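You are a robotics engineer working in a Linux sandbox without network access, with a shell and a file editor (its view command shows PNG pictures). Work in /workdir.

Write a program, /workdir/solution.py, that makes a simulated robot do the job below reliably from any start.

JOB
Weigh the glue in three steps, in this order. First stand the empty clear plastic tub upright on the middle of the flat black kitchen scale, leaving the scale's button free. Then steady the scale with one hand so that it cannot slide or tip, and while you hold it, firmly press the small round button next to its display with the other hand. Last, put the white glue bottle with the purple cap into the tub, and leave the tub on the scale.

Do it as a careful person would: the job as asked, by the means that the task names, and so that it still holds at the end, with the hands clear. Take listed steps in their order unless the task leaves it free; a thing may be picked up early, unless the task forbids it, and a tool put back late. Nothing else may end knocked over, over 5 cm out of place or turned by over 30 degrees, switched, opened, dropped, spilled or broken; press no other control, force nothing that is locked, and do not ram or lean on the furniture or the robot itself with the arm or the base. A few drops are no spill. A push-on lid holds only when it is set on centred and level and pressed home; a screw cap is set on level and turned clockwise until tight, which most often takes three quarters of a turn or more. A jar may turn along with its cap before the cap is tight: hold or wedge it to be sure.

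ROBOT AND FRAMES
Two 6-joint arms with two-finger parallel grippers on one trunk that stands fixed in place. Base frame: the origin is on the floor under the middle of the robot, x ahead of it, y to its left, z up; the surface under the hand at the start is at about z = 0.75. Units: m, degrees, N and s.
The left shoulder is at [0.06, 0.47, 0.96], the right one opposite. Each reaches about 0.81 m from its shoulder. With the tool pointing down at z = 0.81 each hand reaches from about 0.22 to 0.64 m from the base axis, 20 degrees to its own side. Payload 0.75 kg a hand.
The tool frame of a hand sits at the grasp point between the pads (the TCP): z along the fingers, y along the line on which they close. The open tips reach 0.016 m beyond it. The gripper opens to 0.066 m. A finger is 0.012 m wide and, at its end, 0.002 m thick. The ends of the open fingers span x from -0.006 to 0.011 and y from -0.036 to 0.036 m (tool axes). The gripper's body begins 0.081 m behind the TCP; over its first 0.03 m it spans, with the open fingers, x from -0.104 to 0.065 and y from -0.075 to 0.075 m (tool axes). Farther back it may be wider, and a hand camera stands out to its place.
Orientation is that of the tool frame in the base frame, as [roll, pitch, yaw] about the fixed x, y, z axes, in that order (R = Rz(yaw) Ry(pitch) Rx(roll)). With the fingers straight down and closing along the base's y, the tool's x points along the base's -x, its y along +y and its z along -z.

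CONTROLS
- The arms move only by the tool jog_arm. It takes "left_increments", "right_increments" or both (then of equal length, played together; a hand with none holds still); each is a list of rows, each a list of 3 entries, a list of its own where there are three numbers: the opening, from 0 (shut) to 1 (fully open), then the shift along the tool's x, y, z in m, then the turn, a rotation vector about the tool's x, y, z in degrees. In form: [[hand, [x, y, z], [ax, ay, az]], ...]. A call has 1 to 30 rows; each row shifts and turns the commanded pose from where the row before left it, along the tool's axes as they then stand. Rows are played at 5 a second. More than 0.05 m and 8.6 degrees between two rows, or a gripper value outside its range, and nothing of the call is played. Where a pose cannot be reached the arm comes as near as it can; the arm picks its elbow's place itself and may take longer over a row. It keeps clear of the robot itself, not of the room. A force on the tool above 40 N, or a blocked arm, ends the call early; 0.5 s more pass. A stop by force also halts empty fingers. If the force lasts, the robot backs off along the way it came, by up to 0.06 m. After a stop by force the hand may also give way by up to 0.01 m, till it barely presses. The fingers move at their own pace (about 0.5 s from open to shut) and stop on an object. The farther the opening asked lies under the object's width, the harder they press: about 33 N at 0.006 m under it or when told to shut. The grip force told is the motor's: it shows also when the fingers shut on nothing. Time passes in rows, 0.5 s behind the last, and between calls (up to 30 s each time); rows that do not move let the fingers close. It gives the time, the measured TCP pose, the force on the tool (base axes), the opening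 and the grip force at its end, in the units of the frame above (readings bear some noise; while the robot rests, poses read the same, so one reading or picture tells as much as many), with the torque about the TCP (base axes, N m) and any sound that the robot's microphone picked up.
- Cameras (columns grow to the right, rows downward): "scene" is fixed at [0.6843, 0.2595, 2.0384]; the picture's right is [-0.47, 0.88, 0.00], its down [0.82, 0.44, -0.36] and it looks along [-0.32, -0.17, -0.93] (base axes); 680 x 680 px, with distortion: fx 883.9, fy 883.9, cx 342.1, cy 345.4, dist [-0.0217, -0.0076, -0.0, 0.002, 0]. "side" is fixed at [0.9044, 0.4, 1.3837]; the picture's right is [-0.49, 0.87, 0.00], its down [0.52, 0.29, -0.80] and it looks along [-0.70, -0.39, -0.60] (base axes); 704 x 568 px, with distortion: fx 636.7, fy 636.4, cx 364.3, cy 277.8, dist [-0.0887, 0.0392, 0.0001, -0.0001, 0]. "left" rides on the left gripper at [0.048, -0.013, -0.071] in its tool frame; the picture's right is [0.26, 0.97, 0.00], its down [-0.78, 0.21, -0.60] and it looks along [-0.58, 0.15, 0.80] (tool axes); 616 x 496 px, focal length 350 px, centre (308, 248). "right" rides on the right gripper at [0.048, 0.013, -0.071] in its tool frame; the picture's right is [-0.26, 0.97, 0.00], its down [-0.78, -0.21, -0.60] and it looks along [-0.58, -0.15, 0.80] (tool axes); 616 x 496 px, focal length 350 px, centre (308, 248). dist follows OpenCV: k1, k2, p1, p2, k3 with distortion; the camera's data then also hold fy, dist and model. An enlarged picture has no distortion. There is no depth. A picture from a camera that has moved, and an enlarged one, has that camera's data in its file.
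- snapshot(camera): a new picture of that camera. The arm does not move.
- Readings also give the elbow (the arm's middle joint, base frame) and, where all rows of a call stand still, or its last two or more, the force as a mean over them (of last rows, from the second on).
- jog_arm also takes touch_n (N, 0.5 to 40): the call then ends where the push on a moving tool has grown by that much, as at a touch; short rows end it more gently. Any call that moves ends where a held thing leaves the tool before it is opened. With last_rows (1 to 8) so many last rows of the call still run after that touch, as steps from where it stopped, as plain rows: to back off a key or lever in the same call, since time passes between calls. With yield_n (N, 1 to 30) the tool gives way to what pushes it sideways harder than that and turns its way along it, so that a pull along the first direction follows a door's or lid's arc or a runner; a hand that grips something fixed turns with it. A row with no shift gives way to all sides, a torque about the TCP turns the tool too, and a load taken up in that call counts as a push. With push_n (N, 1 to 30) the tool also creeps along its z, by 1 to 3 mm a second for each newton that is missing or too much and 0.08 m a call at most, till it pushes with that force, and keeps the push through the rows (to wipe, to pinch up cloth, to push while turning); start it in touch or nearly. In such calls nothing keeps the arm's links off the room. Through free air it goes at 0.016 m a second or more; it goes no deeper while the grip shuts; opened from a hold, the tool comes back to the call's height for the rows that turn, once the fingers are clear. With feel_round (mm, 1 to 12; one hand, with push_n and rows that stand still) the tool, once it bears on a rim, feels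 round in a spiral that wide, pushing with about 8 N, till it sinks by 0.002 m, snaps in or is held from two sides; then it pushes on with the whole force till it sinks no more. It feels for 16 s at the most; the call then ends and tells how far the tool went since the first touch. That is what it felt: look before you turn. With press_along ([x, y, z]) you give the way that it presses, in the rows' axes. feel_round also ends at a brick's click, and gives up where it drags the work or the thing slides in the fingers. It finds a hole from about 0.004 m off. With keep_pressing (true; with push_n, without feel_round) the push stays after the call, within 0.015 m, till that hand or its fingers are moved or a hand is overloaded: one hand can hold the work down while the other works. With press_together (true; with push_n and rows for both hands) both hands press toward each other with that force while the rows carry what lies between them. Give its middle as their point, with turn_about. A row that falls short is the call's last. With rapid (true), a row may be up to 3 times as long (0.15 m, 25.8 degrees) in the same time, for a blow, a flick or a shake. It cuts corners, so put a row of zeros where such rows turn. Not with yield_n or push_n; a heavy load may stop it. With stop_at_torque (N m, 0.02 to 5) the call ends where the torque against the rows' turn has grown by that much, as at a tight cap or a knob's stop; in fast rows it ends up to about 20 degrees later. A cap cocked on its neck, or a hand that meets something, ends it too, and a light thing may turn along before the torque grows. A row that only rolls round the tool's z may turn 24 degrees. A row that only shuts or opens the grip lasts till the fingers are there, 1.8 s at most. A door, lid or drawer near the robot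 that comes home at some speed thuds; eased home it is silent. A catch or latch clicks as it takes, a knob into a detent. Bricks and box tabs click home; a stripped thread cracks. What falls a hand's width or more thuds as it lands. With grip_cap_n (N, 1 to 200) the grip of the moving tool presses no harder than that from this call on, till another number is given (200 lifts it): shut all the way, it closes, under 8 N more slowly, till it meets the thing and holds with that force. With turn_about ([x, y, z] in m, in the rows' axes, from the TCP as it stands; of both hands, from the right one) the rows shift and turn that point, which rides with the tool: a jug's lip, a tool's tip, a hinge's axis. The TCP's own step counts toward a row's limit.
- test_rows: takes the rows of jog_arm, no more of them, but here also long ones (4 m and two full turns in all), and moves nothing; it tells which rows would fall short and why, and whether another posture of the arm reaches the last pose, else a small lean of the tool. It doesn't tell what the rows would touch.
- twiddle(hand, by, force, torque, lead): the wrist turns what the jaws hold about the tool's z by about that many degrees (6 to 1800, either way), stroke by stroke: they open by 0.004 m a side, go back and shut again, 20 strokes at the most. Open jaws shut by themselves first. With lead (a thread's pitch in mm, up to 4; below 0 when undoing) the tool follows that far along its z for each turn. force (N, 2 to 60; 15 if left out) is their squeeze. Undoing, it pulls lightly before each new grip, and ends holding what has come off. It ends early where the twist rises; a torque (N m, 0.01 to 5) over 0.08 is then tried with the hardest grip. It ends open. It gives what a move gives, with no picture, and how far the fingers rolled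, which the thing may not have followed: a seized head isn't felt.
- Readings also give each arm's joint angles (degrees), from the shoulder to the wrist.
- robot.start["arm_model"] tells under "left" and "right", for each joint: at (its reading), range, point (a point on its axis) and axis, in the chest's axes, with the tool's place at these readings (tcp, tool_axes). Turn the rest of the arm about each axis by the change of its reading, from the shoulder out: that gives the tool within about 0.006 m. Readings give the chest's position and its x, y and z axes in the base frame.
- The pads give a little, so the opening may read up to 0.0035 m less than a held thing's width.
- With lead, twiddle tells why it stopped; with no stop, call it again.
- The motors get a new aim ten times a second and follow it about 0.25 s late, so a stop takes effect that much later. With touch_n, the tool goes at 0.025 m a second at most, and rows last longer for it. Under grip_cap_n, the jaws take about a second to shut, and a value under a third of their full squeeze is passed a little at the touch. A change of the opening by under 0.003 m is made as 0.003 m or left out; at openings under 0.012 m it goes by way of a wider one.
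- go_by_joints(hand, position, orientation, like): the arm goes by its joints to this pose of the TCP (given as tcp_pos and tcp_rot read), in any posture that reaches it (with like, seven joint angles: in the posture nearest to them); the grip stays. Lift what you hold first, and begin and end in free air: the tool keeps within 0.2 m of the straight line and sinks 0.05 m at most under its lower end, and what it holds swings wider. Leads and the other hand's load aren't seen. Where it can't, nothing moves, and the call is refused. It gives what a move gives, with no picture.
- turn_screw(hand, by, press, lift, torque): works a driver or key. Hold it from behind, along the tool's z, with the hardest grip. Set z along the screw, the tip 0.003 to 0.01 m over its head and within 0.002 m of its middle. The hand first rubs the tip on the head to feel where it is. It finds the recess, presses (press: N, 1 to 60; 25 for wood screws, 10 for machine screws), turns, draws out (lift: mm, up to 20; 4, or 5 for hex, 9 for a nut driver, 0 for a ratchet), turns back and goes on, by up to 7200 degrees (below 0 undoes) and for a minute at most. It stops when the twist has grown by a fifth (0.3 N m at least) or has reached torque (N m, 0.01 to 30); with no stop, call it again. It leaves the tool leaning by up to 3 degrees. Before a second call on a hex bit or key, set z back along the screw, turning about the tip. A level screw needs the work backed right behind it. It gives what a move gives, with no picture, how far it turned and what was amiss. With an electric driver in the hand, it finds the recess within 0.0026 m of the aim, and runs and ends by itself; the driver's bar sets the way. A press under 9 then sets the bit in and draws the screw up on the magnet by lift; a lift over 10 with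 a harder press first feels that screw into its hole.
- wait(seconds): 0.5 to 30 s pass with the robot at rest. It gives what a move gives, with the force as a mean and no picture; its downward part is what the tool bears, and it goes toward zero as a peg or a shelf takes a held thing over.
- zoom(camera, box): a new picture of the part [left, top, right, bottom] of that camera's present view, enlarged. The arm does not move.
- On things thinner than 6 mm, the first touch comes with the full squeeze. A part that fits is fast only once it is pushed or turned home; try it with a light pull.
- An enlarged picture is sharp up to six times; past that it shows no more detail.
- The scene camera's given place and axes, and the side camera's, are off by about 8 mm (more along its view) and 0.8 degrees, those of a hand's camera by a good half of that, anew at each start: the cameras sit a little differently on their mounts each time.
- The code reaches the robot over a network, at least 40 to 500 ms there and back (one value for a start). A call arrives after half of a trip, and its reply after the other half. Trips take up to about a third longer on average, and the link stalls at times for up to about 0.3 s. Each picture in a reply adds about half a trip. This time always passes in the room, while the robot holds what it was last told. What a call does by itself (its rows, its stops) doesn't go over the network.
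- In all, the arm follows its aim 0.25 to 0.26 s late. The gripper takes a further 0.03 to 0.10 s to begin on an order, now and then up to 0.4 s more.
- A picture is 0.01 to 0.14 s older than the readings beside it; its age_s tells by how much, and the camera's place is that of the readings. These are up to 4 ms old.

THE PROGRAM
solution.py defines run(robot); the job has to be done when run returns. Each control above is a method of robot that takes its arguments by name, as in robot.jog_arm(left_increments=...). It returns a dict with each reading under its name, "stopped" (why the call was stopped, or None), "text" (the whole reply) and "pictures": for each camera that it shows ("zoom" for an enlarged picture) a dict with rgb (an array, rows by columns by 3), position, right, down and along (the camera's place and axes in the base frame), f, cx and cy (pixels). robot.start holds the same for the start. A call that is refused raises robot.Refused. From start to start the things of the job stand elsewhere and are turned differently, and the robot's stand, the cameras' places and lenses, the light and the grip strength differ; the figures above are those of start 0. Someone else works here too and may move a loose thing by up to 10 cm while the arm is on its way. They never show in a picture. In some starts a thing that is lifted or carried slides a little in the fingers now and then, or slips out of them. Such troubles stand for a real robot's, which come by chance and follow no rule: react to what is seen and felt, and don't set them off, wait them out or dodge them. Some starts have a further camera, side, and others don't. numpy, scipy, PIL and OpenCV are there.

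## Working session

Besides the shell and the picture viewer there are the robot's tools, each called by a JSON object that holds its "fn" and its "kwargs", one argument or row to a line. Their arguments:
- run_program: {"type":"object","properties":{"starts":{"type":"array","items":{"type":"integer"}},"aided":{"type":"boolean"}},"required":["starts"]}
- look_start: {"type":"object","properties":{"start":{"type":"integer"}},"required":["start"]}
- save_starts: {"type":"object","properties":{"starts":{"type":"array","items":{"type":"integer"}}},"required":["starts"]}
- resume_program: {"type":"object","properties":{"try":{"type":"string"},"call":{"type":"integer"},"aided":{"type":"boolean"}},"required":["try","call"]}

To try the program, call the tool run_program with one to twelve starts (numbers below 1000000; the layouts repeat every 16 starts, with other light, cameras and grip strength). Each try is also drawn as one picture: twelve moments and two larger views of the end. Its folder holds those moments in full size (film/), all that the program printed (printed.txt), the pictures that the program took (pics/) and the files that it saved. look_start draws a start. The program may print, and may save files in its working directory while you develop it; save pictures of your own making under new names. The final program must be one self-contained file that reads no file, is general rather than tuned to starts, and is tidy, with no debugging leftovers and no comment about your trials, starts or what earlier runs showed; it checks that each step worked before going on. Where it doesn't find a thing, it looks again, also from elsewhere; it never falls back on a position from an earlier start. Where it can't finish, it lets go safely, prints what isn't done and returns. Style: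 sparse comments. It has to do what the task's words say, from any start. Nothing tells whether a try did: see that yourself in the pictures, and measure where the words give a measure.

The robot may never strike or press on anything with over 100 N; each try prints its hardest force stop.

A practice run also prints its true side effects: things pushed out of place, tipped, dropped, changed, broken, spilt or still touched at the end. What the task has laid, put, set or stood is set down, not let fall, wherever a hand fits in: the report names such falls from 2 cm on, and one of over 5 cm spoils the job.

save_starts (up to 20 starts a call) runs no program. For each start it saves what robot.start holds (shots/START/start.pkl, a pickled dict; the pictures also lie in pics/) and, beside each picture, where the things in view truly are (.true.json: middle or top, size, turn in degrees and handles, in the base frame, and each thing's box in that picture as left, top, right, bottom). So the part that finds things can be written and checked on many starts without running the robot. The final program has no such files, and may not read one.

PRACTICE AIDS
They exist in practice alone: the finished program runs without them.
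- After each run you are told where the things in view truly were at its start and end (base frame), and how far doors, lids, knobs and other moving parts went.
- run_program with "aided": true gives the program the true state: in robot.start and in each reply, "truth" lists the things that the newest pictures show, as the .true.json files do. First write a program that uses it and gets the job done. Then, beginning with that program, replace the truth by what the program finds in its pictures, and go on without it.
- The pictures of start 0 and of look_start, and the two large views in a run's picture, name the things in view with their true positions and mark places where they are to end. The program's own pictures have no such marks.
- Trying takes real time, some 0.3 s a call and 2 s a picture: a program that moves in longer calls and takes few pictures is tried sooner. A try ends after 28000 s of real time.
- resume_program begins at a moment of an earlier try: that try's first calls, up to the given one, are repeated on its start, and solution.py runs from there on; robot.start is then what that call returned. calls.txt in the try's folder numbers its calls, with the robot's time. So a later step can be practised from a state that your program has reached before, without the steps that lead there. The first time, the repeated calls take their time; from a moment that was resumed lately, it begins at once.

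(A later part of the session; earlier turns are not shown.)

```bash
cd /workdir && sed -n 520,980p solution.py
```

```text
    roll = np.degrees(np.arccos(np.clip(hinge @ across, -1, 1)))
    spin = np.degrees(np.arccos(np.clip(hinge @ tool.R[:, 1], -1, 1)))
    strain = max((length - 0.49) / 0.102, (0.26 - length) / 0.08, (bend - 95) / 24, (40 - bend) / 24,
                 (roll - 60) / 70, (spin - 90) / 72, 0)
    return elbow, wrist, strain


def main_joints(hand, tool):
    """The arm's azimuth, the upper arm's elevation and the elbow's angle."""
    elbow, wrist, _ = posture(hand, tool)
    swing = azimuth(wrist - SHOULDER[hand])
    upper, fore = (azimuth([v @ heading(swing), v[2]]) for v in (elbow - SHOULDER[hand], wrist - elbow))
    return np.array([swing, upper, fore - upper])


def bent(hand, tool, angles):
    """The tool pose with the arm's six joints turned on by these angles."""
    elbow, wrist, _ = posture(hand, tool)
    shoulder, fore, fingers = SHOULDER[hand], unit(wrist - elbow), tool.R[:, 2]
    hinge = unit(np.cross(wrist - shoulder, UP))
    axes = np.array([UP, hinge, hinge, fore, unit(np.cross(fingers, fore)), fingers]) * np.reshape(angles, (6, 1))
    for axis, point in zip(axes[::-1], (wrist, wrist, wrist, elbow, shoulder, shoulder)):
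        tool = tool.turned(axis, point)
    return tool


def joint_offsets(looks, yaw):
    """The scale's pose and each arm's true less its read joint angles, from (hand, reading, scale in tool) looks.

    The offsets are taken to be a few degrees, and to shift a hand in a usual posture by a few millimetres only."""
    def unpack(x):
        return standing(x[0], x[1], TABLE, yaw + x[2]), dict(zip(SIDE, x[3:].reshape(2, 6)))

    def residuals(x):
        scale, offsets = unpack(x)
        parts = [x[2:3] / 0.6, x[3:] / 2.5]
        for hand, angles in offsets.items():
            usual = Pose(SHOULDER[hand] + [0.38, 0, -0.08], hand_axes(0, 10))
            parts.append((bent(hand, usual, angles).p - usual.p) / 0.0025)
        for hand, reading, seen in looks:
            pose = bent(hand, reading, offsets[hand]) @ seen
            parts += [(pose.p - scale.p) / 0.002, rotvec(pose.R @ scale.R.T) / 0.8]
        return np.concatenate(parts)

    result = least_squares(residuals, np.r_[0.4, np.zeros(14)], x_scale="jac")
    if result.cost > 40:
        raise Trouble("the hands' views of the scale do not agree")
    return unpack(result.x)


def glide(hand, a, b, step, swing, pivot=(0, 0, 0)):
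    """Poses from a to b; the tool point `pivot` goes straight and the wrist never spins through its limit."""
    def angles(tool):
        values, arm = hand_angles(tool.R), azimuth(tool.at([0, 0, -WRIST]) - SHOULDER[hand])
        return np.r_[arm + wrap(values[0] - arm), values[1:]]

    first, last, start, end = angles(a), angles(b), a.at(pivot), b.at(pivot)
    angle = np.linalg.norm(last - first)
    way = np.linalg.norm(end - start) + np.radians(angle) * np.linalg.norm(pivot)
    count = int(np.ceil(max(way / step, angle / swing, 1)))
    poses = []
    for t in np.arange(1, count + 1) / count:
        R = hand_axes(*(first + t * (last - first)))
        poses.append(Pose(start + t * (end - start) - R @ pivot, R))
    return poses


class Block:
    """A box whose upright edges may be rounded; with a wall thickness, only its upright walls."""

    def __init__(self, low, high, pose=Pose(), radius=0.0, wall=1.0):
        self.pose, self.half = pose @ Pose(np.add(low, high) / 2), abs(np.subtract(high, low)) / 2
        self.radius, self.wall = radius, wall

    def gaps(self, points):
        def combined(a, b):
            return np.hypot(np.maximum(a, 0), np.maximum(b, 0)) + np.minimum(np.maximum(a, b), 0)

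        beyond = abs((points - self.pose.p) @ self.pose.R) - self.half
        outside = combined(beyond[..., 0] + self.radius, beyond[..., 1] + self.radius) - self.radius
        return combined(np.maximum(outside, -outside - self.wall), beyond[..., 2])

    def skin(self, spacing):
        ticks = [np.linspace(-h, h, int(np.ceil(2 * h / spacing)) + 1) for h in self.half]
        grid = np.stack(np.meshgrid(*ticks), -1).reshape(-1, 3)
        return self.pose.at(grid[(abs(grid) > self.half - 1e-9).any(1)])

    def placed(self, pose):
        return Block(-self.half, self.half, pose @ self.pose, self.radius)


def gap(points, blocks):
    return min((block.gaps(points).min() for block in blocks), default=1.0)


GRIPPER = [Block([-0.030, -0.075, -0.112], [0.034, 0.075, -0.081]),
           Block([-0.110, -0.026, -0.145], [-0.050, 0.026, -0.088]),
           Block([-0.060, -0.015, -0.135], [-0.020, 0.015, -0.100]),
           Block([0.034, -0.022, -0.095], [0.066, 0.022, -0.066]),
           Block([-0.032, -0.034, -0.225], [0.032, 0.034, -0.112])]
GRIPPER_SKIN = np.vstack([block.skin(0.016) for block in GRIPPER])
PLATFORM = Block([-0.3, -0.62, 0.76], [0.19, 0.62, 0.835])


def finger_blocks(opening):
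    slices = [(0.016, -0.002, -0.008, 0.012, 0.008), (-0.002, -0.02, -0.014, 0.016, 0.016),
              (-0.02, -0.04, -0.021, 0.021, 0.025), (-0.04, -0.081, -0.027, 0.027, 0.036)]
    return [Block([back, s * opening / 2, low], [front, s * (opening / 2 + thick), high])
            for high, low, back, front, thick in slices for s in (1, -1)]


@functools.cache
def hand_skin(opening):
    return np.vstack([GRIPPER_SKIN] + [block.skin(0.016) for block in finger_blocks(opening)[2:]])


def hand_blocks(hand, tool, opening):
    elbow, wrist, _ = posture(hand, tool)
    blocks = [block.placed(tool) for block in GRIPPER + finger_blocks(opening)]
    for a, b in ((SHOULDER[hand] - 0.13 * UP, SHOULDER[hand]), (SHOULDER[hand], elbow), (elbow, wrist)):
        axes = Rotation.align_vectors([b - a], [UP])[0].as_matrix()
        blocks.append(Block([-0.04, -0.04, -0.03], [0.04, 0.04, np.linalg.norm(b - a) + 0.03], Pose(a, axes)))
    return blocks


# ---------------------------------------------------------------- the robot

class Arm:
    """One arm. Its poses are the readings, corrected by its joints' offsets."""

    def __init__(self, rig, hand):
        self.rig, self.hand = rig, hand
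        self.grip, self.force, self.width, self.held = 1.0, 200, FULL, Pose()
        self.mount, self.offsets, self.lead = nominal_mount(hand), np.zeros(6), np.zeros(3)
        self.rest = Pose([0.30, 0.60 * SIDE[hand], 1.08], hand_axes(20 * SIDE[hand]))

    def read(self, name):
        return self.rig.readings[f"{self.hand}_{name}"]

    @property
    def reading(self):
        return Pose(self.read("tcp_pos"), Rotation.from_euler("xyz", self.read("tcp_rot"), degrees=True).as_matrix())

    @property
    def pose(self):
        return bent(self.hand, self.reading, self.offsets)

    @property
    def opening(self):
        return max(self.read("opening"), 0.0)

    @property
    def holds(self):
        return self.grip == 0 and self.opening > 0.001

    def blocks(self):
        return hand_blocks(self.hand, self.pose, self.opening)

    def command(self, pose, lead):
        return bent(self.hand, pose, np.r_[lead, 0, 0, 0] - self.offsets)

    def play(self, poses, **options):
        """Run through these poses. Friction holds each joint back, so the commands lead in the way that it is to turn."""
        joints = [main_joints(self.hand, pose) for pose in (self.pose, *poses)]
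        lead, last, rows = self.lead, self.command(self.pose, self.lead), []
        for pose, change in zip(poses, wrap(np.diff(joints, axis=0))):
            lead = np.clip(lead + 8 * change, -DEAD_BAND, DEAD_BAND)
            aim = self.command(pose, lead)
            shift, spin = aim.p - last.p, rotvec(last.R.T @ aim.R)
            count = int(max(np.linalg.norm(shift) / 0.049, np.linalg.norm(spin) / 8.5)) + 1
            for k in range(count):
                axes = last.R @ turn(spin * k / count)
                rows.append([self.grip, (axes.T @ shift / count).tolist(), (spin / count).tolist()])
            last = aim
        for first in range(0, len(rows), 30):
            self.rig.readings = self.rig.call("jog_arm", **{f"{self.hand}_increments": rows[first:first + 30]}, **options)
            if self.rig.readings["stopped"]:
                self.lead = np.zeros(3)
                raise Trouble(f"the {self.hand} arm was {self.rig.readings['stopped']}")
        lag = 0 if "push_n" in options else wrap(joints[-1] - main_joints(self.hand, self.pose))
        self.lead = np.clip(lead + lag, -DEAD_BAND, DEAD_BAND)

    def route(self, goals, step, pivot=(0, 0, 0)):
        return [pose for a, b in zip([self.pose, *goals], goals)
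                for pose in glide(self.hand, a, b, step, min(300 * step, 7.5), pivot)]

    def go(self, *goals, step=0.04, within=0.03, limit=0.045, pivot=(0, 0, 0)):
        """Move through the goals, then make up for the joints' lag till the last is nearly met."""
        for _ in range(4):
            self.play(self.route(goals, step, pivot))
            miss = np.linalg.norm(goals[-1].p - self.pose.p)
            if miss > limit:
                raise Trouble(f"the {self.hand} arm did not get through")
            if miss < within:
                break
            goals, step = goals[-1:], min(step, 0.015)

    def push(self, way, force, rows, **options):
        self.play([self.pose.moved(0.002 * way)] * rows, push_n=force, press_along=(self.reading.R.T @ way).tolist(), **options)

    def land(self):
        """Sink gently till the hand or its load bears on something."""
        for _ in range(16):
            before = self.pose.p[2]
            self.push(-UP, 3, 10)
            if before - self.pose.p[2] < 0.006 or not self.holds:
                break

    def set_grip(self, grip, force=200):
        if (grip, force) != (self.grip, self.force):
            self.grip, self.force = grip, force
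            self.play([self.pose] * (2 if force == 200 else 8), grip_cap_n=force)
            self.width = self.opening

    def has_slid(self):
        """Whether the fingers have come onto a thinner part of the load since this was last asked."""
        before, self.width = self.width, min(self.width, self.opening)
        return self.width < before - 0.006


class Rig:
    def __init__(self, robot):
        self.robot, self.readings, self.clicks = robot, robot.start, 0
        self.arms = {hand: Arm(self, hand) for hand in SIDE}
        self.fixed = {name: Pose() for name in ("scene", "side") if name in robot.start["pictures"]}
        self.frames = {name: View(picture) for name, picture in robot.start["pictures"].items()}

    def call(self, control, **arguments):
        try:
            reply = getattr(self.robot, control)(**arguments)
        except self.robot.Refused as refusal:
            raise Trouble(f"{control} was refused: {refusal}") from refusal
        self.clicks += "click" in str(reply.get("heard"))
        return reply

    def other(self, arm):
        return next(a for a in self.arms.values() if a is not arm)

    def box_round(self, camera, points):
        """The part of a camera's picture that holds these points, or None if that is most of it."""
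        frame = self.frames[camera]
        if camera in self.arms:
            frame.pose = self.arms[camera].pose @ self.arms[camera].mount
        else:
            points = self.fixed[camera].inv().at(points)
        size, uv = np.array(frame.clear.shape[::-1]), frame.project(points)
        low, high = np.clip(uv.min(0), 0, size), np.clip(uv.max(0), 0, size)
        half = np.maximum((high - low) / 2, size.min() / 10)
        middle = np.clip((low + high) / 2, half, size - half)
        if (2 * half / size).max() < 0.8:
            return [int(v) for v in (*(middle - half), *(middle + half))]
        return None

    def picture(self, camera, box=None):
        if box:
            return self.call("zoom", camera=camera, box=box)["pictures"]["zoom"]
        return self.call("snapshot", camera=camera)["pictures"][camera]

    def view(self, camera, points=None):
        """A new picture in the common frame, enlarged round the points, with the arms masked out."""
        view, arm = View(self.picture(camera, points is not None and self.box_round(camera, points))), self.arms.get(camera)
        if arm:
            tool = bent(camera, view.pose @ nominal_mount(camera).inv(), arm.offsets)
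            view.pose, view.pivot, view.play = tool @ arm.mount, tool.p, 0.8
            hide_fingers(view, tool, arm.opening)
        else:
            view.pose = self.fixed[camera] @ view.pose
        for block in (b for a in self.arms.values() if a is not arm for b in a.blocks()):
            view.hide(block.skin(1.0), 3)
        return view


# ---------------------------------------------------------------- choosing poses

BENCH_TOP = Block([0.2, -1.0, 0.7], [1.0, 1.0, TABLE - 0.005])
BENCH_BACK = Block([0.62, -1.0, 0.7], [1.0, 1.0, TABLE + 0.08])
FURNITURE = [PLATFORM, BENCH_TOP, BENCH_BACK]
HANDY, AWKWARD = 20.0, 60.0
DICE = np.random.default_rng(0)


def cheapest(options):
    return min(options, key=lambda option: option[0])


def effort(hand, poses, opening, obstacles, room=0.03, give=0.0):
    """How awkward these tool poses are, by the arm's strain and its nearness to furniture and to obstacles that may give."""
    total = 0.0
    for pose in poses:
        elbow, wrist, strain = posture(hand, pose)
        if strain > 1:
            total += 100 * strain
            continue
        skin = pose.at(hand_skin(round(opening, 2)))
        nearest = min(gap(skin, FURNITURE), gap(skin, obstacles) + give, gap(np.linspace(wrist, elbow, 8), obstacles) - 0.04)
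        total += 2 * strain ** 2 + 6 * strain ** 8 + (max(room - nearest, 0) / 0.008) ** 3
    return total


def unseen(hand, tool, opening, points, blocks=()):
    """The share of the points that the hand's camera would miss from this pose."""
    camera = tool @ nominal_mount(hand)
    x, y, z = camera.inv().at(points).T
    missed = (abs(x) > 0.82 * z) | (abs(y) > 0.66 * z)
    rays = points + unit(camera.p - points) * np.linspace(0.01, 1, 24)[:, None, None] * z[:, None]
    for block in [PLATFORM, *blocks, *(finger.placed(tool) for finger in finger_blocks(opening))]:
        missed |= (block.gaps(rays) < 0).any(0)
    return missed.mean()


def vantage(hand, points, obstacles, whim, screens=(), side=0):
    """A tool pose from which the hand's camera has a good view of the points. A whim adds chance to the costs."""
    target, options = points.mean(0), []
    outward = azimuth(target - SHOULDER[hand])
    for swing, slope, distance in itertools.product(range(-60, 61, 20), (38, 50, 62, 74), (0.3, 0.35, 0.4)):
        axes = hand_axes(outward + swing - 12 * SIDE[hand], 68 - slope)
        eye = target + distance * (np.sin(np.radians(slope)) * UP - np.cos(np.radians(slope)) * heading(outward + swing))
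        tool = Pose(eye - axes @ nominal_mount(hand).p, axes)
        cost = effort(hand, [tool], FULL, obstacles, 0.05) + 15 * unseen(hand, tool, FULL, points, screens)
        cost += ((swing - side) / 40) ** 2 + ((slope - 50) / 25) ** 2 + 8 * distance + (max(0.96 - tool.p[2], 0) / 0.04) ** 2
        options.append((cost + whim * DICE.random(), tool))
    return cheapest(options)[1]


def backed(tool, distance):
    return tool.moved(-distance * tool.R[:, 2])


def detour(arm, goal, obstacles):
    """The easiest way to the goal: straight, or over the things on the table."""
    def raised(tool, height, pull):
        rise = max(height - tool.p[2], 0)
        inward = heading(azimuth(SHOULDER[arm.hand] - tool.p))
        return tool.moved(rise * UP + pull * inward * min(np.linalg.norm(SHOULDER[arm.hand] - tool.p) / 0.5, 1) ** 4)

    def cost(way):
        poses = arm.route(way, 0.03)
        return effort(arm.hand, poses, arm.opening, obstacles, 0.04) + 0.3 * len(poses)

    levels = list(itertools.product((0.9, 0.97, 1.04), (0.0, 0.05, 0.1)))
    ways = [[goal]] + [[raised(arm.pose, *level), raised(goal, *level), goal] for level in levels]
    return min(ways, key=cost)


class Grip:
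    """The tool's pose in a thing's frame as the thing is taken, and as it is carried."""

    def __init__(self, taken, opening, cost, carried=None):
        self.taken, self.opening, self.cost, self.carried = taken, opening, cost, carried or taken


def tub_grips(place):
    """Pinches on the middle of each wall, tipped a little so that the tub hangs level."""
    for (inward, distance), along, forward in itertools.product(
            [(0, 0.09), (90, 0.06), (180, 0.09), (270, 0.06)], (1, -1), range(-30, 31, 10)):
        axes = turn(np.cross(heading(inward), UP) * 7) @ hand_axes(inward - 90 * along, forward)
        yield Grip(Pose(UP * 0.056 - distance * heading(inward), axes), 0.8, (forward / 25) ** 2 + 25 * (distance - 0.06))


def bottle_grips(place):
    """Across the flat of the body, which holds best, or else on the cap's collar, about which a fallen bottle can swing."""
    def on_collar(axes, short):
        return Pose(NECK - short * axes[:, 2], axes)

    if fallen(place):
        for end, forward, roll in itertools.product((0, 180), range(-30, 31, 10), range(-20, 21, 10)):
            level, short = hand_axes(azimuth(place.R[:, 2]) + end, forward), 0.005 + 0.00015 * abs(roll)
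            taken = on_collar(turn(UP * roll) @ place.R.T @ level, short)
            if taken.R[2, 2] < 0.3:
                yield Grip(taken, 0.64, (forward / 12) ** 2 + (roll / 10) ** 2, on_collar(upright(place).R.T @ level, short))
        return
    for facing, askew, forward in itertools.product((0, 180), range(-24, 25, 8), (40, 47, 55)):
        yield Grip(Pose(UP * 0.078, hand_axes(facing + askew, forward)), 1.0, (askew / 12) ** 2 + ((forward - 40) / 15) ** 2)
    for facing, forward in itertools.product(range(0, 360, 15), (-30, -15, 15, 30, 45)):
        yield Grip(on_collar(hand_axes(facing, forward), 0.002), 0.9, HANDY + ((forward - 25) / 20) ** 2)


def tip_on(point, axes):
    """The tool pose that puts the lowest part of the shut fingertips on this point."""
    lowest = TIP + [np.clip(-0.02 * axes[2, 0], -0.004, 0.004), 0, 0]
    return Pose(point - axes @ lowest, axes)


def bearing(hand, tool):
    """The way to command a soft arm so that it pushes straight down and does not skid outward."""
    return unit(0.35 * heading(azimuth(SHOULDER[hand] - tool.p)) - UP)


def press_poses(scale, obstacles, whim):
    """The holding hand and its pose, then the pressing hand and its pose."""
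    def ranked(hand, spot):
        options = []
        for facing, forward, leftward in itertools.product(range(0, 360, 20), range(-30, 31, 10), range(-30, 31, 10)):
            lean = np.hypot(forward, leftward)
            tool = tip_on(scale.at(spot), hand_axes(facing, forward, leftward))
            if lean < 37 and posture(hand, tool)[2] < 1 and unseen(hand, backed(tool, 0.03), 0, scale.at(DISPLAY)) < 0.3:
                cost = effort(hand, [tool, backed(tool, 0.06)], 0, obstacles, 0.02)
                cost += effort(hand, [tool.moved(0.02 * bearing(hand, tool))], 0, [], 0.008) + (lean / 30) ** 2
                options.append((cost + whim * DICE.random(), tool))
        return sorted(options, key=lambda option: option[0])[:50]

    holder, presser = ("left", "right") if scale.at(HOLD)[1] > scale.at(BUTTON)[1] else ("right", "left")
    best, presses = (AWKWARD, None, None), ranked(presser, BUTTON)
    for hold_cost, hold in ranked(holder, HOLD):
        blocks = hand_blocks(holder, hold, 0)
        for press_cost, press in presses:
            if hold_cost + press_cost < best[0]:
                cost = hold_cost + press_cost + (max(0.05 - gap(press.at(hand_skin(0)), blocks), 0) / 0.015) ** 3
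                best = cheapest([best, (cost, hold, press)])
    if best[1] is None:
        raise Trouble("there is no room for both hands at the scale")
    return holder, best[1], presser, best[2]


# ---------------------------------------------------------------- keeping track of the things

SURE = 0.6
WORK_AREA, WORK_SPAN = np.array([0.42, 0.0, TABLE]), np.array([0.24, 0.56])


class Bench:
    def __init__(self, rig):
        self.rig, self.places = rig, {}

    def obstacles(self, arm, but=None):
        things = [block for thing, pose in self.places.items() if thing is not but for block in thing.blocks(pose)]
        return things + self.rig.other(arm).blocks()

    def free_spot(self, thing, near):
        """The nearest place on the table where the thing can stand clear of the others."""
        others = [block for other, pose in self.places.items() if other is not thing for block in other.blocks(pose)]
        spots = [standing(np.clip(near.p[0], 0.36, 0.39), near.p[1] + shift, TABLE, near.yaw)
                 for shift in sorted(np.arange(-0.24, 0.25, 0.03), key=abs)]
        return max(spots, key=lambda spot: min(gap(spot.at(thing.points), others), 0.08))

    def masked(self, view, thing):
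        """The view without the things that may stand on this one."""
        view = copy.copy(view)
        for cover in THINGS[THINGS.index(thing) + 1:]:
            if cover in self.places:
                view.hide(self.places[cover].at(cover.points), 3)
        return view

    def find(self, view, thing, guess, span, **freedom):
        view = self.masked(view, thing)
        sighting = thing.match(view, guess, **freedom)
        if sighting.found < 0.8:
            near = np.r_[guess.at(thing.middle)[:2], thing.foot(guess)[2]]
            sighting = best_of([sighting, thing.search(view, near, span, **freedom)])
        if 0.2 < sighting.found < 0.75 and thing is not SCALE:
            tilted = thing.match(view, sighting.pose, **{**freedom, "tip": 8.0})
            sighting = tilted if tilted.merit > sighting.merit + 0.1 else sighting
        return sighting

    def look(self, camera, thing, guess, span=0.03, **freedom):
        return self.find(self.rig.view(camera, thing.bounds(guess, span)), thing, guess, span, **freedom)

    def support(self, thing, point):
        """The height of what a thing would stand on at this point."""
        for base, top in ((TUB, TUB_FLOOR), (SCALE, SCALE_TOP)):
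            place = self.places.get(base)
```

```bash
cd /workdir && sed -n 980,1401p solution.py
```

```text
            place = self.places.get(base)
            if THINGS.index(base) < THINGS.index(thing) and place:
                if (abs(place.inv().at(point)) < base.points.max(0))[:2].all():
                    return place.p[2] + top
        return TABLE

    def scan(self, camera, things):
        """Search a camera's whole picture, and check each thing in an enlarged one; returns the things not found."""
        view, missing = self.rig.view(camera), list(things)
        for thing in reversed(things):
            sighting = thing.fit(view, self.places[thing]) if thing in self.places else best_of([])
            if sighting.merit < 0.75:
                sighting = best_of([sighting, thing.search(view, WORK_AREA, WORK_SPAN, rise=0.02)])
            if sighting.merit > 0.35:
                sighting = self.look(camera, thing, sighting.pose, rise=0.02)
            if sighting.merit > SURE:
                self.places[thing] = sighting.pose
                missing.remove(thing)
        for thing in (thing for thing in things if thing not in missing):
            place = self.places[thing]
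            foot, ray = thing.foot(place), place.at(thing.middle) - view.pose.p
            self.places[thing] = place.moved(ray * (self.support(thing, foot) - foot[2]) / ray[2])
        return missing

    def first_sight(self, arm):
        """The arm's reading and the scale in its tool frame, while the camera's aim may still be well off."""
        place = self.places[SCALE]
        view = self.masked(self.rig.view(arm.hand, SCALE.bounds(place, 0.05)), SCALE)
        eye, best, seen = view.pose, best_of([]), None
        for tilt in [0 * UP] + [5 * heading(angle) for angle in range(0, 360, 60)]:
            if best.found < 0.85:
                view.pose, view.play = eye.turned(tilt, view.pivot), 4.0
                sighting = SCALE.search(view, place.p, 0.06)
                if sighting.merit > best.merit:
                    best, seen = sighting, arm.mount @ view.pose.inv() @ sighting.pose
        if best.merit < SURE:
            raise Trouble(f"the {arm.hand} hand does not see the scale")
        return arm.hand, eye @ arm.mount.inv(), seen

    def locate(self, arm, thing, guess, spot, leeway, **freedom):
        """A thing's pose as this hand sees it; the given spot on it has to be within the leeway of the guess."""
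        view = self.rig.view(arm.hand, thing.bounds(guess, leeway + 0.005))
        if thing.share_in(view, guess) < 0.15:
            return guess
        sighting = self.find(view, thing, guess, leeway + 0.005, **freedom)
        pose = sighting.pose
        if thing is not SCALE and abs((guess.inv() @ pose).yaw) > 90:
            pose = pose @ standing(0, 0, 0, 180)
        if sighting.found < 0.55 or sighting.seen < 0.1 or np.linalg.norm(pose.at(spot) - guess.at(spot)) > leeway:
            raise Trouble(f"the {thing.name} is not where it was")
        return pose

    def see_load(self, view, arm, thing):
        """Find how the load hangs now: it may have slid or swung. The less of it shows, the less its distance is trusted."""
        place = arm.pose @ arm.held
        slid = [place.moved(-drop * UP) for drop in np.arange(0.015, 0.1, 0.015)]
        swung = [arm.pose @ Pose(R=turn([0, angle, 0])) @ arm.held for angle in range(-90, 91, 10) if angle]
        best = thing.match(view, place, tip=4, spin=8)
        if best.merit < 0.72:
            other = best_of(thing.fit(view, guess, tip=4, spin=8) for guess in slid + swung)
            best = other if other.merit > best.merit + 0.1 else best
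        if best.merit > SURE:
            ray = unit(best.pose.at(thing.middle) - view.pose.p)
            deeper = (place.at(thing.middle) - best.pose.at(thing.middle)) @ ray
            self.places[thing] = best.pose.moved(ray * np.clip(deeper, -0.015, 0.015) * (1 - best.seen))
            arm.held = arm.pose.inv() @ self.places[thing]

    def watch(self, arm, thing, base):
        """See from the other hand where the base stands, and how the load hangs over it."""
        for span in (0.03, 0.13):
            points = np.vstack([base.bounds(self.places[base], span), thing.bounds(self.places[thing], 0.03)])
            view = self.rig.view(self.rig.other(arm).hand, points)
            sighting = self.find(view, base, upright(self.places[base]), span)
            if sighting.merit > SURE:
                level = rotvec(upright(sighting.pose).R @ sighting.pose.R.T)
                self.places[base] = sighting.pose.turned(level, view.pivot)
                view.pose, view.play = view.pose.turned(level, view.pivot), 0.01
                return self.see_load(view, arm, thing)
        raise Trouble(f"the {base.name} is not where it was")


# ---------------------------------------------------------------- the job

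SWING_FORCE = 8


class Load:
    """How a thing is taken, and where it may stand in its base's frame; the first seat is the middle."""

    def __init__(self, thing, grips, seats, clearance, base=None, landmarks=None, leeway=None):
        self.thing, self.grips, self.seats, self.clearance = thing, grips, seats, clearance
        self.base, self.landmarks, self.leeway = base, landmarks, leeway


TUB_LOAD = Load(TUB, tub_grips, [standing(*PAN, yaw) for yaw in (0, 180)], clearance=0.06,
                base=SCALE, landmarks=SCALE_LANDMARKS, leeway=0.005)
BOTTLE_LOAD = Load(BOTTLE, bottle_grips, [standing(x, 0, TUB_FLOOR, yaw) for x in (0, -0.02, 0.02) for yaw in range(0, 360, 15)],
                   clearance=0.1, base=TUB, landmarks=TUB.points[::9], leeway=0.011)


class Job:
    def __init__(self, robot):
        self.rig = Rig(robot)
        self.bench = Bench(self.rig)
        self.arms, self.places = self.rig.arms, self.bench.places
        self.oriented = self.tared = self.just_set_aside = False
        self.placed, self.whim = set(), 0.0

    def travel(self, arm, goal, within=0.03):
        arm.go(*detour(arm, goal, self.bench.obstacles(arm)), within=within)

    def view_from_hand(self, arm, points, screens=(), side=0):
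        self.travel(arm, vantage(arm.hand, points, self.bench.obstacles(arm) + list(screens), self.whim, screens, side))

    def withdraw(self):
        """Bring both arms to rest; whatever is still held is set down first."""
        for arm in sorted(self.arms.values(), key=lambda a: -a.pose.p[2]):
            for _ in range(3):
                try:
                    if arm.holds:
                        self.set_down(arm, 1.0)
                    if arm.pose.p[2] < 0.93:
                        arm.go(backed(arm.pose, 0.05), step=0.02)
                    if np.linalg.norm(arm.pose.p - arm.rest.p) > 0.05:
                        self.travel(arm, arm.rest)
                    arm.set_grip(1.0)
                    break
                except Trouble as trouble:
                    print(f"While withdrawing: {trouble}.")

    # ---- finding things

    def check_cameras(self):
        first = {hand: (self.rig.robot.start["pictures"][hand], arm.opening) for hand, arm in self.arms.items()}
        self.withdraw()
        for hand, arm in self.arms.items():
            arm.mount = calibrate_mount(hand, [first[hand], (self.rig.picture(hand), arm.opening)])

    def survey(self):
        """Find all three things, with the fixed cameras or else from the hands."""
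        missing = THINGS
        for camera in self.rig.fixed:
            missing = missing and self.bench.scan(camera, missing)
        for hand, y in (("right", -0.25), ("left", 0.25), ("right", 0.0), ("left", 0.0), ("right", -0.45), ("left", 0.45)):
            if missing:
                self.view_from_hand(self.arms[hand], rounded(0.25, 0.25, 0.1, TABLE + 0.05, (0.4, y), 2))
                missing = self.bench.scan(hand, missing)
                self.withdraw()
        if missing:
            raise Trouble(f"the {missing[0].name} is not to be seen")

    def get_bearings(self):
        """Bring all cameras and both arms into one frame, by what each makes of the scale."""
        def fixed_sightings():
            sightings = {camera: self.bench.look(camera, SCALE, self.places[SCALE], 0.05, rise=0.02) for camera in self.rig.fixed}
            return {camera: sighting.pose for camera, sighting in sightings.items() if sighting.merit > SURE}

        before, looks = fixed_sightings(), []
        for side in (-30, 30):
            for arm in self.arms.values():
                self.view_from_hand(arm, self.places[SCALE].at(SCALE_LANDMARKS), side=side)
            looks += [self.bench.first_sight(arm) for arm in self.arms.values()]
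        self.withdraw()
        after = fixed_sightings()
        if before and not any(np.linalg.norm(after[camera].p - before[camera].p) < 0.01 for camera in before if camera in after):
            raise Trouble("the scale was moved")
        self.places[SCALE], offsets = joint_offsets(looks, self.places[SCALE].yaw)
        for hand, arm in self.arms.items():
            arm.offsets = offsets[hand]
        for camera, pose in after.items():
            self.rig.fixed[camera] = self.places[SCALE] @ upright(pose).inv()
        self.oriented = True

    # ---- picking and placing

    def seats(self, load):
        return [self.places.get(load.base, Pose()) @ seat for seat in load.seats]

    def best_seat(self, arm, load, tool, opening):
        """The cost and number of the easiest seat for a load in whose frame the tool lies like this."""
        obstacles, seats = self.bench.obstacles(arm, but=load.thing), self.seats(load)

        def cost(seat):
            poses = [seat @ tool, seat.moved(UP * load.clearance) @ tool]
            return effort(arm.hand, poses, opening * FULL, obstacles, give=0.007) + 50 * np.linalg.norm(seat.p - seats[0].p)

        return min((cost(seat), k) for k, seat in enumerate(seats))

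    def plan(self, load):
        """The cost of the easiest way to move a load, and its hand, grip and seat."""
        place, picks = self.places[load.thing], []
        lifted = upright(place).moved(UP * (SCALE_TOP + load.clearance))
        for arm in self.arms.values():
            obstacles = self.bench.obstacles(arm, but=load.thing)
            for grip in load.grips(place):
                tool = place @ grip.taken
                if tool.R[2, 2] < -0.45:
                    poses = [tool, backed(tool, 0.035), backed(tool, 0.1), lifted @ grip.carried]
                    cost = effort(arm.hand, poses, grip.opening * FULL, obstacles, give=0.015 * fallen(place))
                    picks.append((cost + grip.cost + self.whim * DICE.random(), arm, grip))
        best = (AWKWARD, None, None, None)
        for cost, arm, grip in sorted(picks, key=lambda pick: pick[0])[:40]:
            if cost < best[0]:
                seat_cost, k = self.best_seat(arm, load, grip.carried, grip.opening)
                best = cheapest([best, (cost + seat_cost, arm, grip, self.seats(load)[k])])
        if best[1] is None:
            raise Trouble(f"the {load.thing.name} is out of reach")
        return best

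    def pick(self, arm, thing, grip):
        place, tool = self.places[thing], grip.taken
        arm.set_grip(grip.opening)
        self.travel(arm, backed(place @ tool, 0.1), 0.015)
        place = self.bench.locate(arm, thing, place, tool.p, 0.03, tip=2)
        arm.go(backed(place @ tool, 0.045), step=0.02, within=0.005)
        place = self.bench.locate(arm, thing, place, tool.p, 0.012)
        arm.go(place @ tool, step=0.012, limit=0.014)
        place = self.bench.locate(arm, thing, place, tool.p, 0.012, slack=0.004)
        if np.linalg.norm(place.at(tool.p) - arm.pose.p) > 0.003:
            arm.go(place @ tool, step=0.01, within=0.003, limit=0.014)
        self.places[thing], arm.held = place, arm.pose.inv() @ place
        self.placed.discard(thing)
        if grip.carried is not tool:
            self.swing_upright(arm, place, grip)
        arm.set_grip(0.0)
        if not arm.holds:
            raise Trouble(f"the fingers missed the {thing.name}")

    def swing_upright(self, arm, place, grip):
        """Hold the fallen bottle's collar lightly, and raise it over the edge of the foot."""
        arm.set_grip(0.0, force=SWING_FORCE)
        tool, neck, edge = arm.pose, place.at(NECK), place.p - 0.018 * UP
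        swing = unit(np.cross(place.R[:, 2], UP)) * place.lean
        roll = rotvec((upright(place) @ grip.carried).R @ tool.R.T)
        arm.held = grip.carried.inv()
        arm.go(*(tool.turned(roll * share, neck).moved(place.turned(swing * share, edge).at(NECK) - neck)
                 for share in np.linspace(0.1, 1, 10)), step=0.012)

    def carry(self, arm, thing, goal, within):
        arm.go(goal @ arm.held.inv(), step=0.025, within=within, pivot=arm.held.p)
        self.places[thing] = arm.pose @ arm.held
        if not arm.holds:
            raise Trouble(f"the {thing.name} slipped out")

    def lift(self, arm, thing, level):
        place = upright(arm.pose @ arm.held)
        if place.p[2] < level - 0.008:
            self.carry(arm, thing, place.moved(UP * (level - place.p[2])), within=0.008)

    def carry_over(self, arm, thing, goal, level):
        """Bring the load over the goal with its foot at this level, along the free middle of the bench."""
        self.lift(arm, thing, level)
        way = [(standing(*goal.p[:2], level, goal.yaw), 0.008)]
        poses = glide(arm.hand, arm.pose, way[0][0] @ arm.held.inv(), 0.01, 2, arm.held.p)
        half = poses[len(poses) // 2] @ arm.held
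        if np.linalg.norm((half.p - goal.p)[:2]) > 0.05:
            way.insert(0, (standing(np.clip(half.p[0], 0.32, 0.37), half.p[1], level, half.yaw), 0.02))
        for place, within in way:
            if arm.has_slid():
                raise Trouble(f"the {thing.name} slid in the fingers")
            self.carry(arm, thing, place, within=within)

    def deliver(self, arm, load, opening, level):
        """Bring the load just over its seat, as the other hand's camera sees it."""
        thing, base, miss = load.thing, load.base, np.ones(3)
        for leeway in np.linspace(1, 2, 8) * load.leeway:
            if np.linalg.norm(miss[:2]) > 0.025:
                cost, k = self.best_seat(arm, load, arm.held.inv(), opening)
                if cost > AWKWARD:
                    raise Trouble(f"the {base.name} is out of reach")
                self.carry_over(arm, thing, self.seats(load)[k], level)
            else:
                self.carry(arm, thing, self.seats(load)[k].moved(0.024 * UP), within=0.004)
            self.bench.watch(arm, thing, base)
            if base is TUB and not self.tub_stands():
                raise Trouble("the tub was moved")
            miss = self.places[thing].p - self.seats(load)[k].p
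            if np.linalg.norm(miss[:2]) < leeway and miss[2] < 0.036 and self.places[thing].lean < 5:
                return
        raise Trouble(f"the {thing.name} will not hang over its place")

    def set_down(self, arm, opening):
        arm.land()
        place = arm.pose @ arm.held
        if not arm.holds:
            raise Trouble("the load slipped out")
        arm.set_grip(opening)
        arm.go(backed(arm.pose, 0.06), step=0.02)
        return place

    def transfer(self, load, arm, grip, seat):
        thing, goals = load.thing, [seat, seat.moved(UP * load.clearance)]
        screens = [block for goal in goals for block in hand_blocks(arm.hand, goal @ grip.carried, 0.01) + thing.blocks(goal)]
        points = np.vstack([self.places[load.base].at(load.landmarks), goals[1].at(thing.points[::24] * 1.3)])
        self.view_from_hand(self.rig.other(arm), points, screens)
        self.pick(arm, thing, grip)
        origin, grasp = upright(self.places[thing]), arm.pose.p
        try:
            self.deliver(arm, load, grip.opening, goals[1].p[2])
        except Trouble:
            if arm.holds and np.linalg.norm((arm.pose.p - grasp)[:2]) > 0.025:
                self.carry_over(arm, thing, self.bench.free_spot(thing, origin), goals[1].p[2] + 0.06 * arm.has_slid())
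            raise
        self.places[thing] = upright(self.set_down(arm, grip.opening))
        self.placed.add(thing)

    def set_aside(self):
        """Stand the bottle on a free part of the table, turned handily for the nearer arm."""
        place = self.places[BOTTLE]
        spot = self.bench.free_spot(BOTTLE, place).p
        outward = azimuth(spot - SHOULDER["left" if spot[1] > 0 else "right"])
        seats = [standing(*spot, outward + end + askew) for end in (0, 180) for askew in range(-45, 46, 15)]
        clearance = 0.1 if np.linalg.norm((place.p - self.places[TUB].p)[:2]) < 0.12 else 0.01
        _, arm, grip, seat = self.plan(Load(BOTTLE, bottle_grips, seats, clearance))
        self.pick(arm, BOTTLE, grip)
        self.carry_over(arm, BOTTLE, seat, TABLE + SCALE_TOP + clearance)
        self.carry(arm, BOTTLE, seat.moved(0.025 * UP), within=0.03)
        self.set_down(arm, 1.0)
        self.just_set_aside = True

    def put_tub(self):
        _, *way = self.plan(TUB_LOAD)
        self.transfer(TUB_LOAD, *way)

    def put_bottle(self):
        """A bottle that offers no good grip is first turned and moved to where it does."""
        tried, self.just_set_aside = self.just_set_aside, False
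        cost, *way = self.plan(BOTTLE_LOAD)
        if cost < HANDY or tried:
            self.transfer(BOTTLE_LOAD, *way)
        else:
            self.set_aside()

    # ---- the button

    def bear_on(self, arm, spot, axes, force, **options):
        scale = self.places[SCALE]
        arm.set_grip(0.0)
        self.travel(arm, backed(tip_on(scale.at(spot), axes), 0.06), 0.008)
        scale = self.bench.locate(arm, SCALE, scale, spot, 0.025)
        arm.go(tip_on(scale.at(spot + 0.022 * UP), axes), step=0.015, within=0.003)
        scale = self.bench.locate(arm, SCALE, scale, spot, 0.012)
        arm.go(tip_on(scale.at(spot + 0.011 * UP), axes), step=0.008, within=0.002)
        arm.go(tip_on(scale.at(spot + 0.004 * UP), axes), step=0.004)
        arm.push(bearing(arm.hand, arm.pose), force, 12, **options)
        miss = arm.pose.p - tip_on(scale.at(spot), axes).p
        if abs(miss[2]) > 0.008 or np.linalg.norm(miss) > 0.015:
            raise Trouble(f"the {arm.hand} hand does not bear on the scale")

    def tare(self):
        obstacles = [block for thing in (TUB, BOTTLE) for block in thing.blocks(self.places[thing])]
        holder, hold, presser, press = press_poses(self.places[SCALE], obstacles, self.whim)
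        holder, presser = self.arms[holder], self.arms[presser]
        try:
            self.bear_on(holder, HOLD, hold.R, 12, keep_pressing=True)
            clicks = self.rig.clicks
            self.bear_on(presser, BUTTON, press.R, 14)
            if self.rig.clicks == clicks:
                raise Trouble("the button did not click")
            if holder.read("contact_force")[2] < 4:
                raise Trouble("the scale was not held")
            self.tared = True
        finally:
            for arm in (presser, holder):
                if arm.pose.p[2] < TABLE + 0.08:
                    clear = arm.pose.moved(-0.025 * bearing(arm.hand, arm.pose))
                    arm.go(clear, backed(clear, 0.05), step=0.02)

    # ---- the order of things

    def tub_stands(self):
        tub = self.places[SCALE].inv() @ self.places[TUB]
        centred = np.linalg.norm((tub.p - PAN)[:2]) < (0.025 if self.tared else 0.012)
        return TUB in self.placed and centred and abs(wrap(tub.yaw, 180)) < 15

    def bottle_stands(self):
        bottle = self.places[TUB].inv() @ self.places[BOTTLE]
        return BOTTLE in self.placed and (abs(bottle.p[:2]) < [0.07, 0.04]).all() and bottle.lean < 10

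    def steps_left(self):
        steps = [("the tub is not on the middle of the scale", self.put_tub),
                 ("the button has not been pressed", self.tare),
                 ("the glue bottle has not been stood in the tub", self.put_bottle)]
        if not self.oriented:
            return [("the scale has not been found", self.get_bearings), *steps]
        if not self.tub_stands():
            self.tared = False
        elif not self.tared:
            steps = steps[1:]
        elif not self.bottle_stands():
            steps = steps[2:]
        else:
            return []
        bottle = self.places[BOTTLE]
        if fallen(bottle):
            return [("the glue bottle has fallen over", self.set_aside), *steps]
        if not self.tared and self.bench.support(BOTTLE, bottle.p) > TABLE:
            return [("the glue bottle is in the way", self.set_aside), *steps]
        return steps

    def work(self):
        """Look, take the first step that is left, and look again; returns what is not done."""
        self.check_cameras()
        left = self.steps_left()
        for spare in range(24, -1, -1):
            try:
                self.survey()
                left = self.steps_left()
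                if not left or not spare or self.whim > 12:
                    break
                left[0][1]()
                self.whim = 0.0
            except (Trouble, ValueError, cv2.error) as trouble:
                print(f"Looking again, as {trouble}.")
                self.whim += 1.5
            self.withdraw()
        return [lack for lack, _ in left]


def run(robot):
    lacks = Job(robot).work()
    print(f"Not done: {'; '.join(lacks)}." if lacks else "Done.")
```

```bash
cd /workdir && cp -r src src_v5 && cp solution.py final_v5.py
```

```text
(no output)
```

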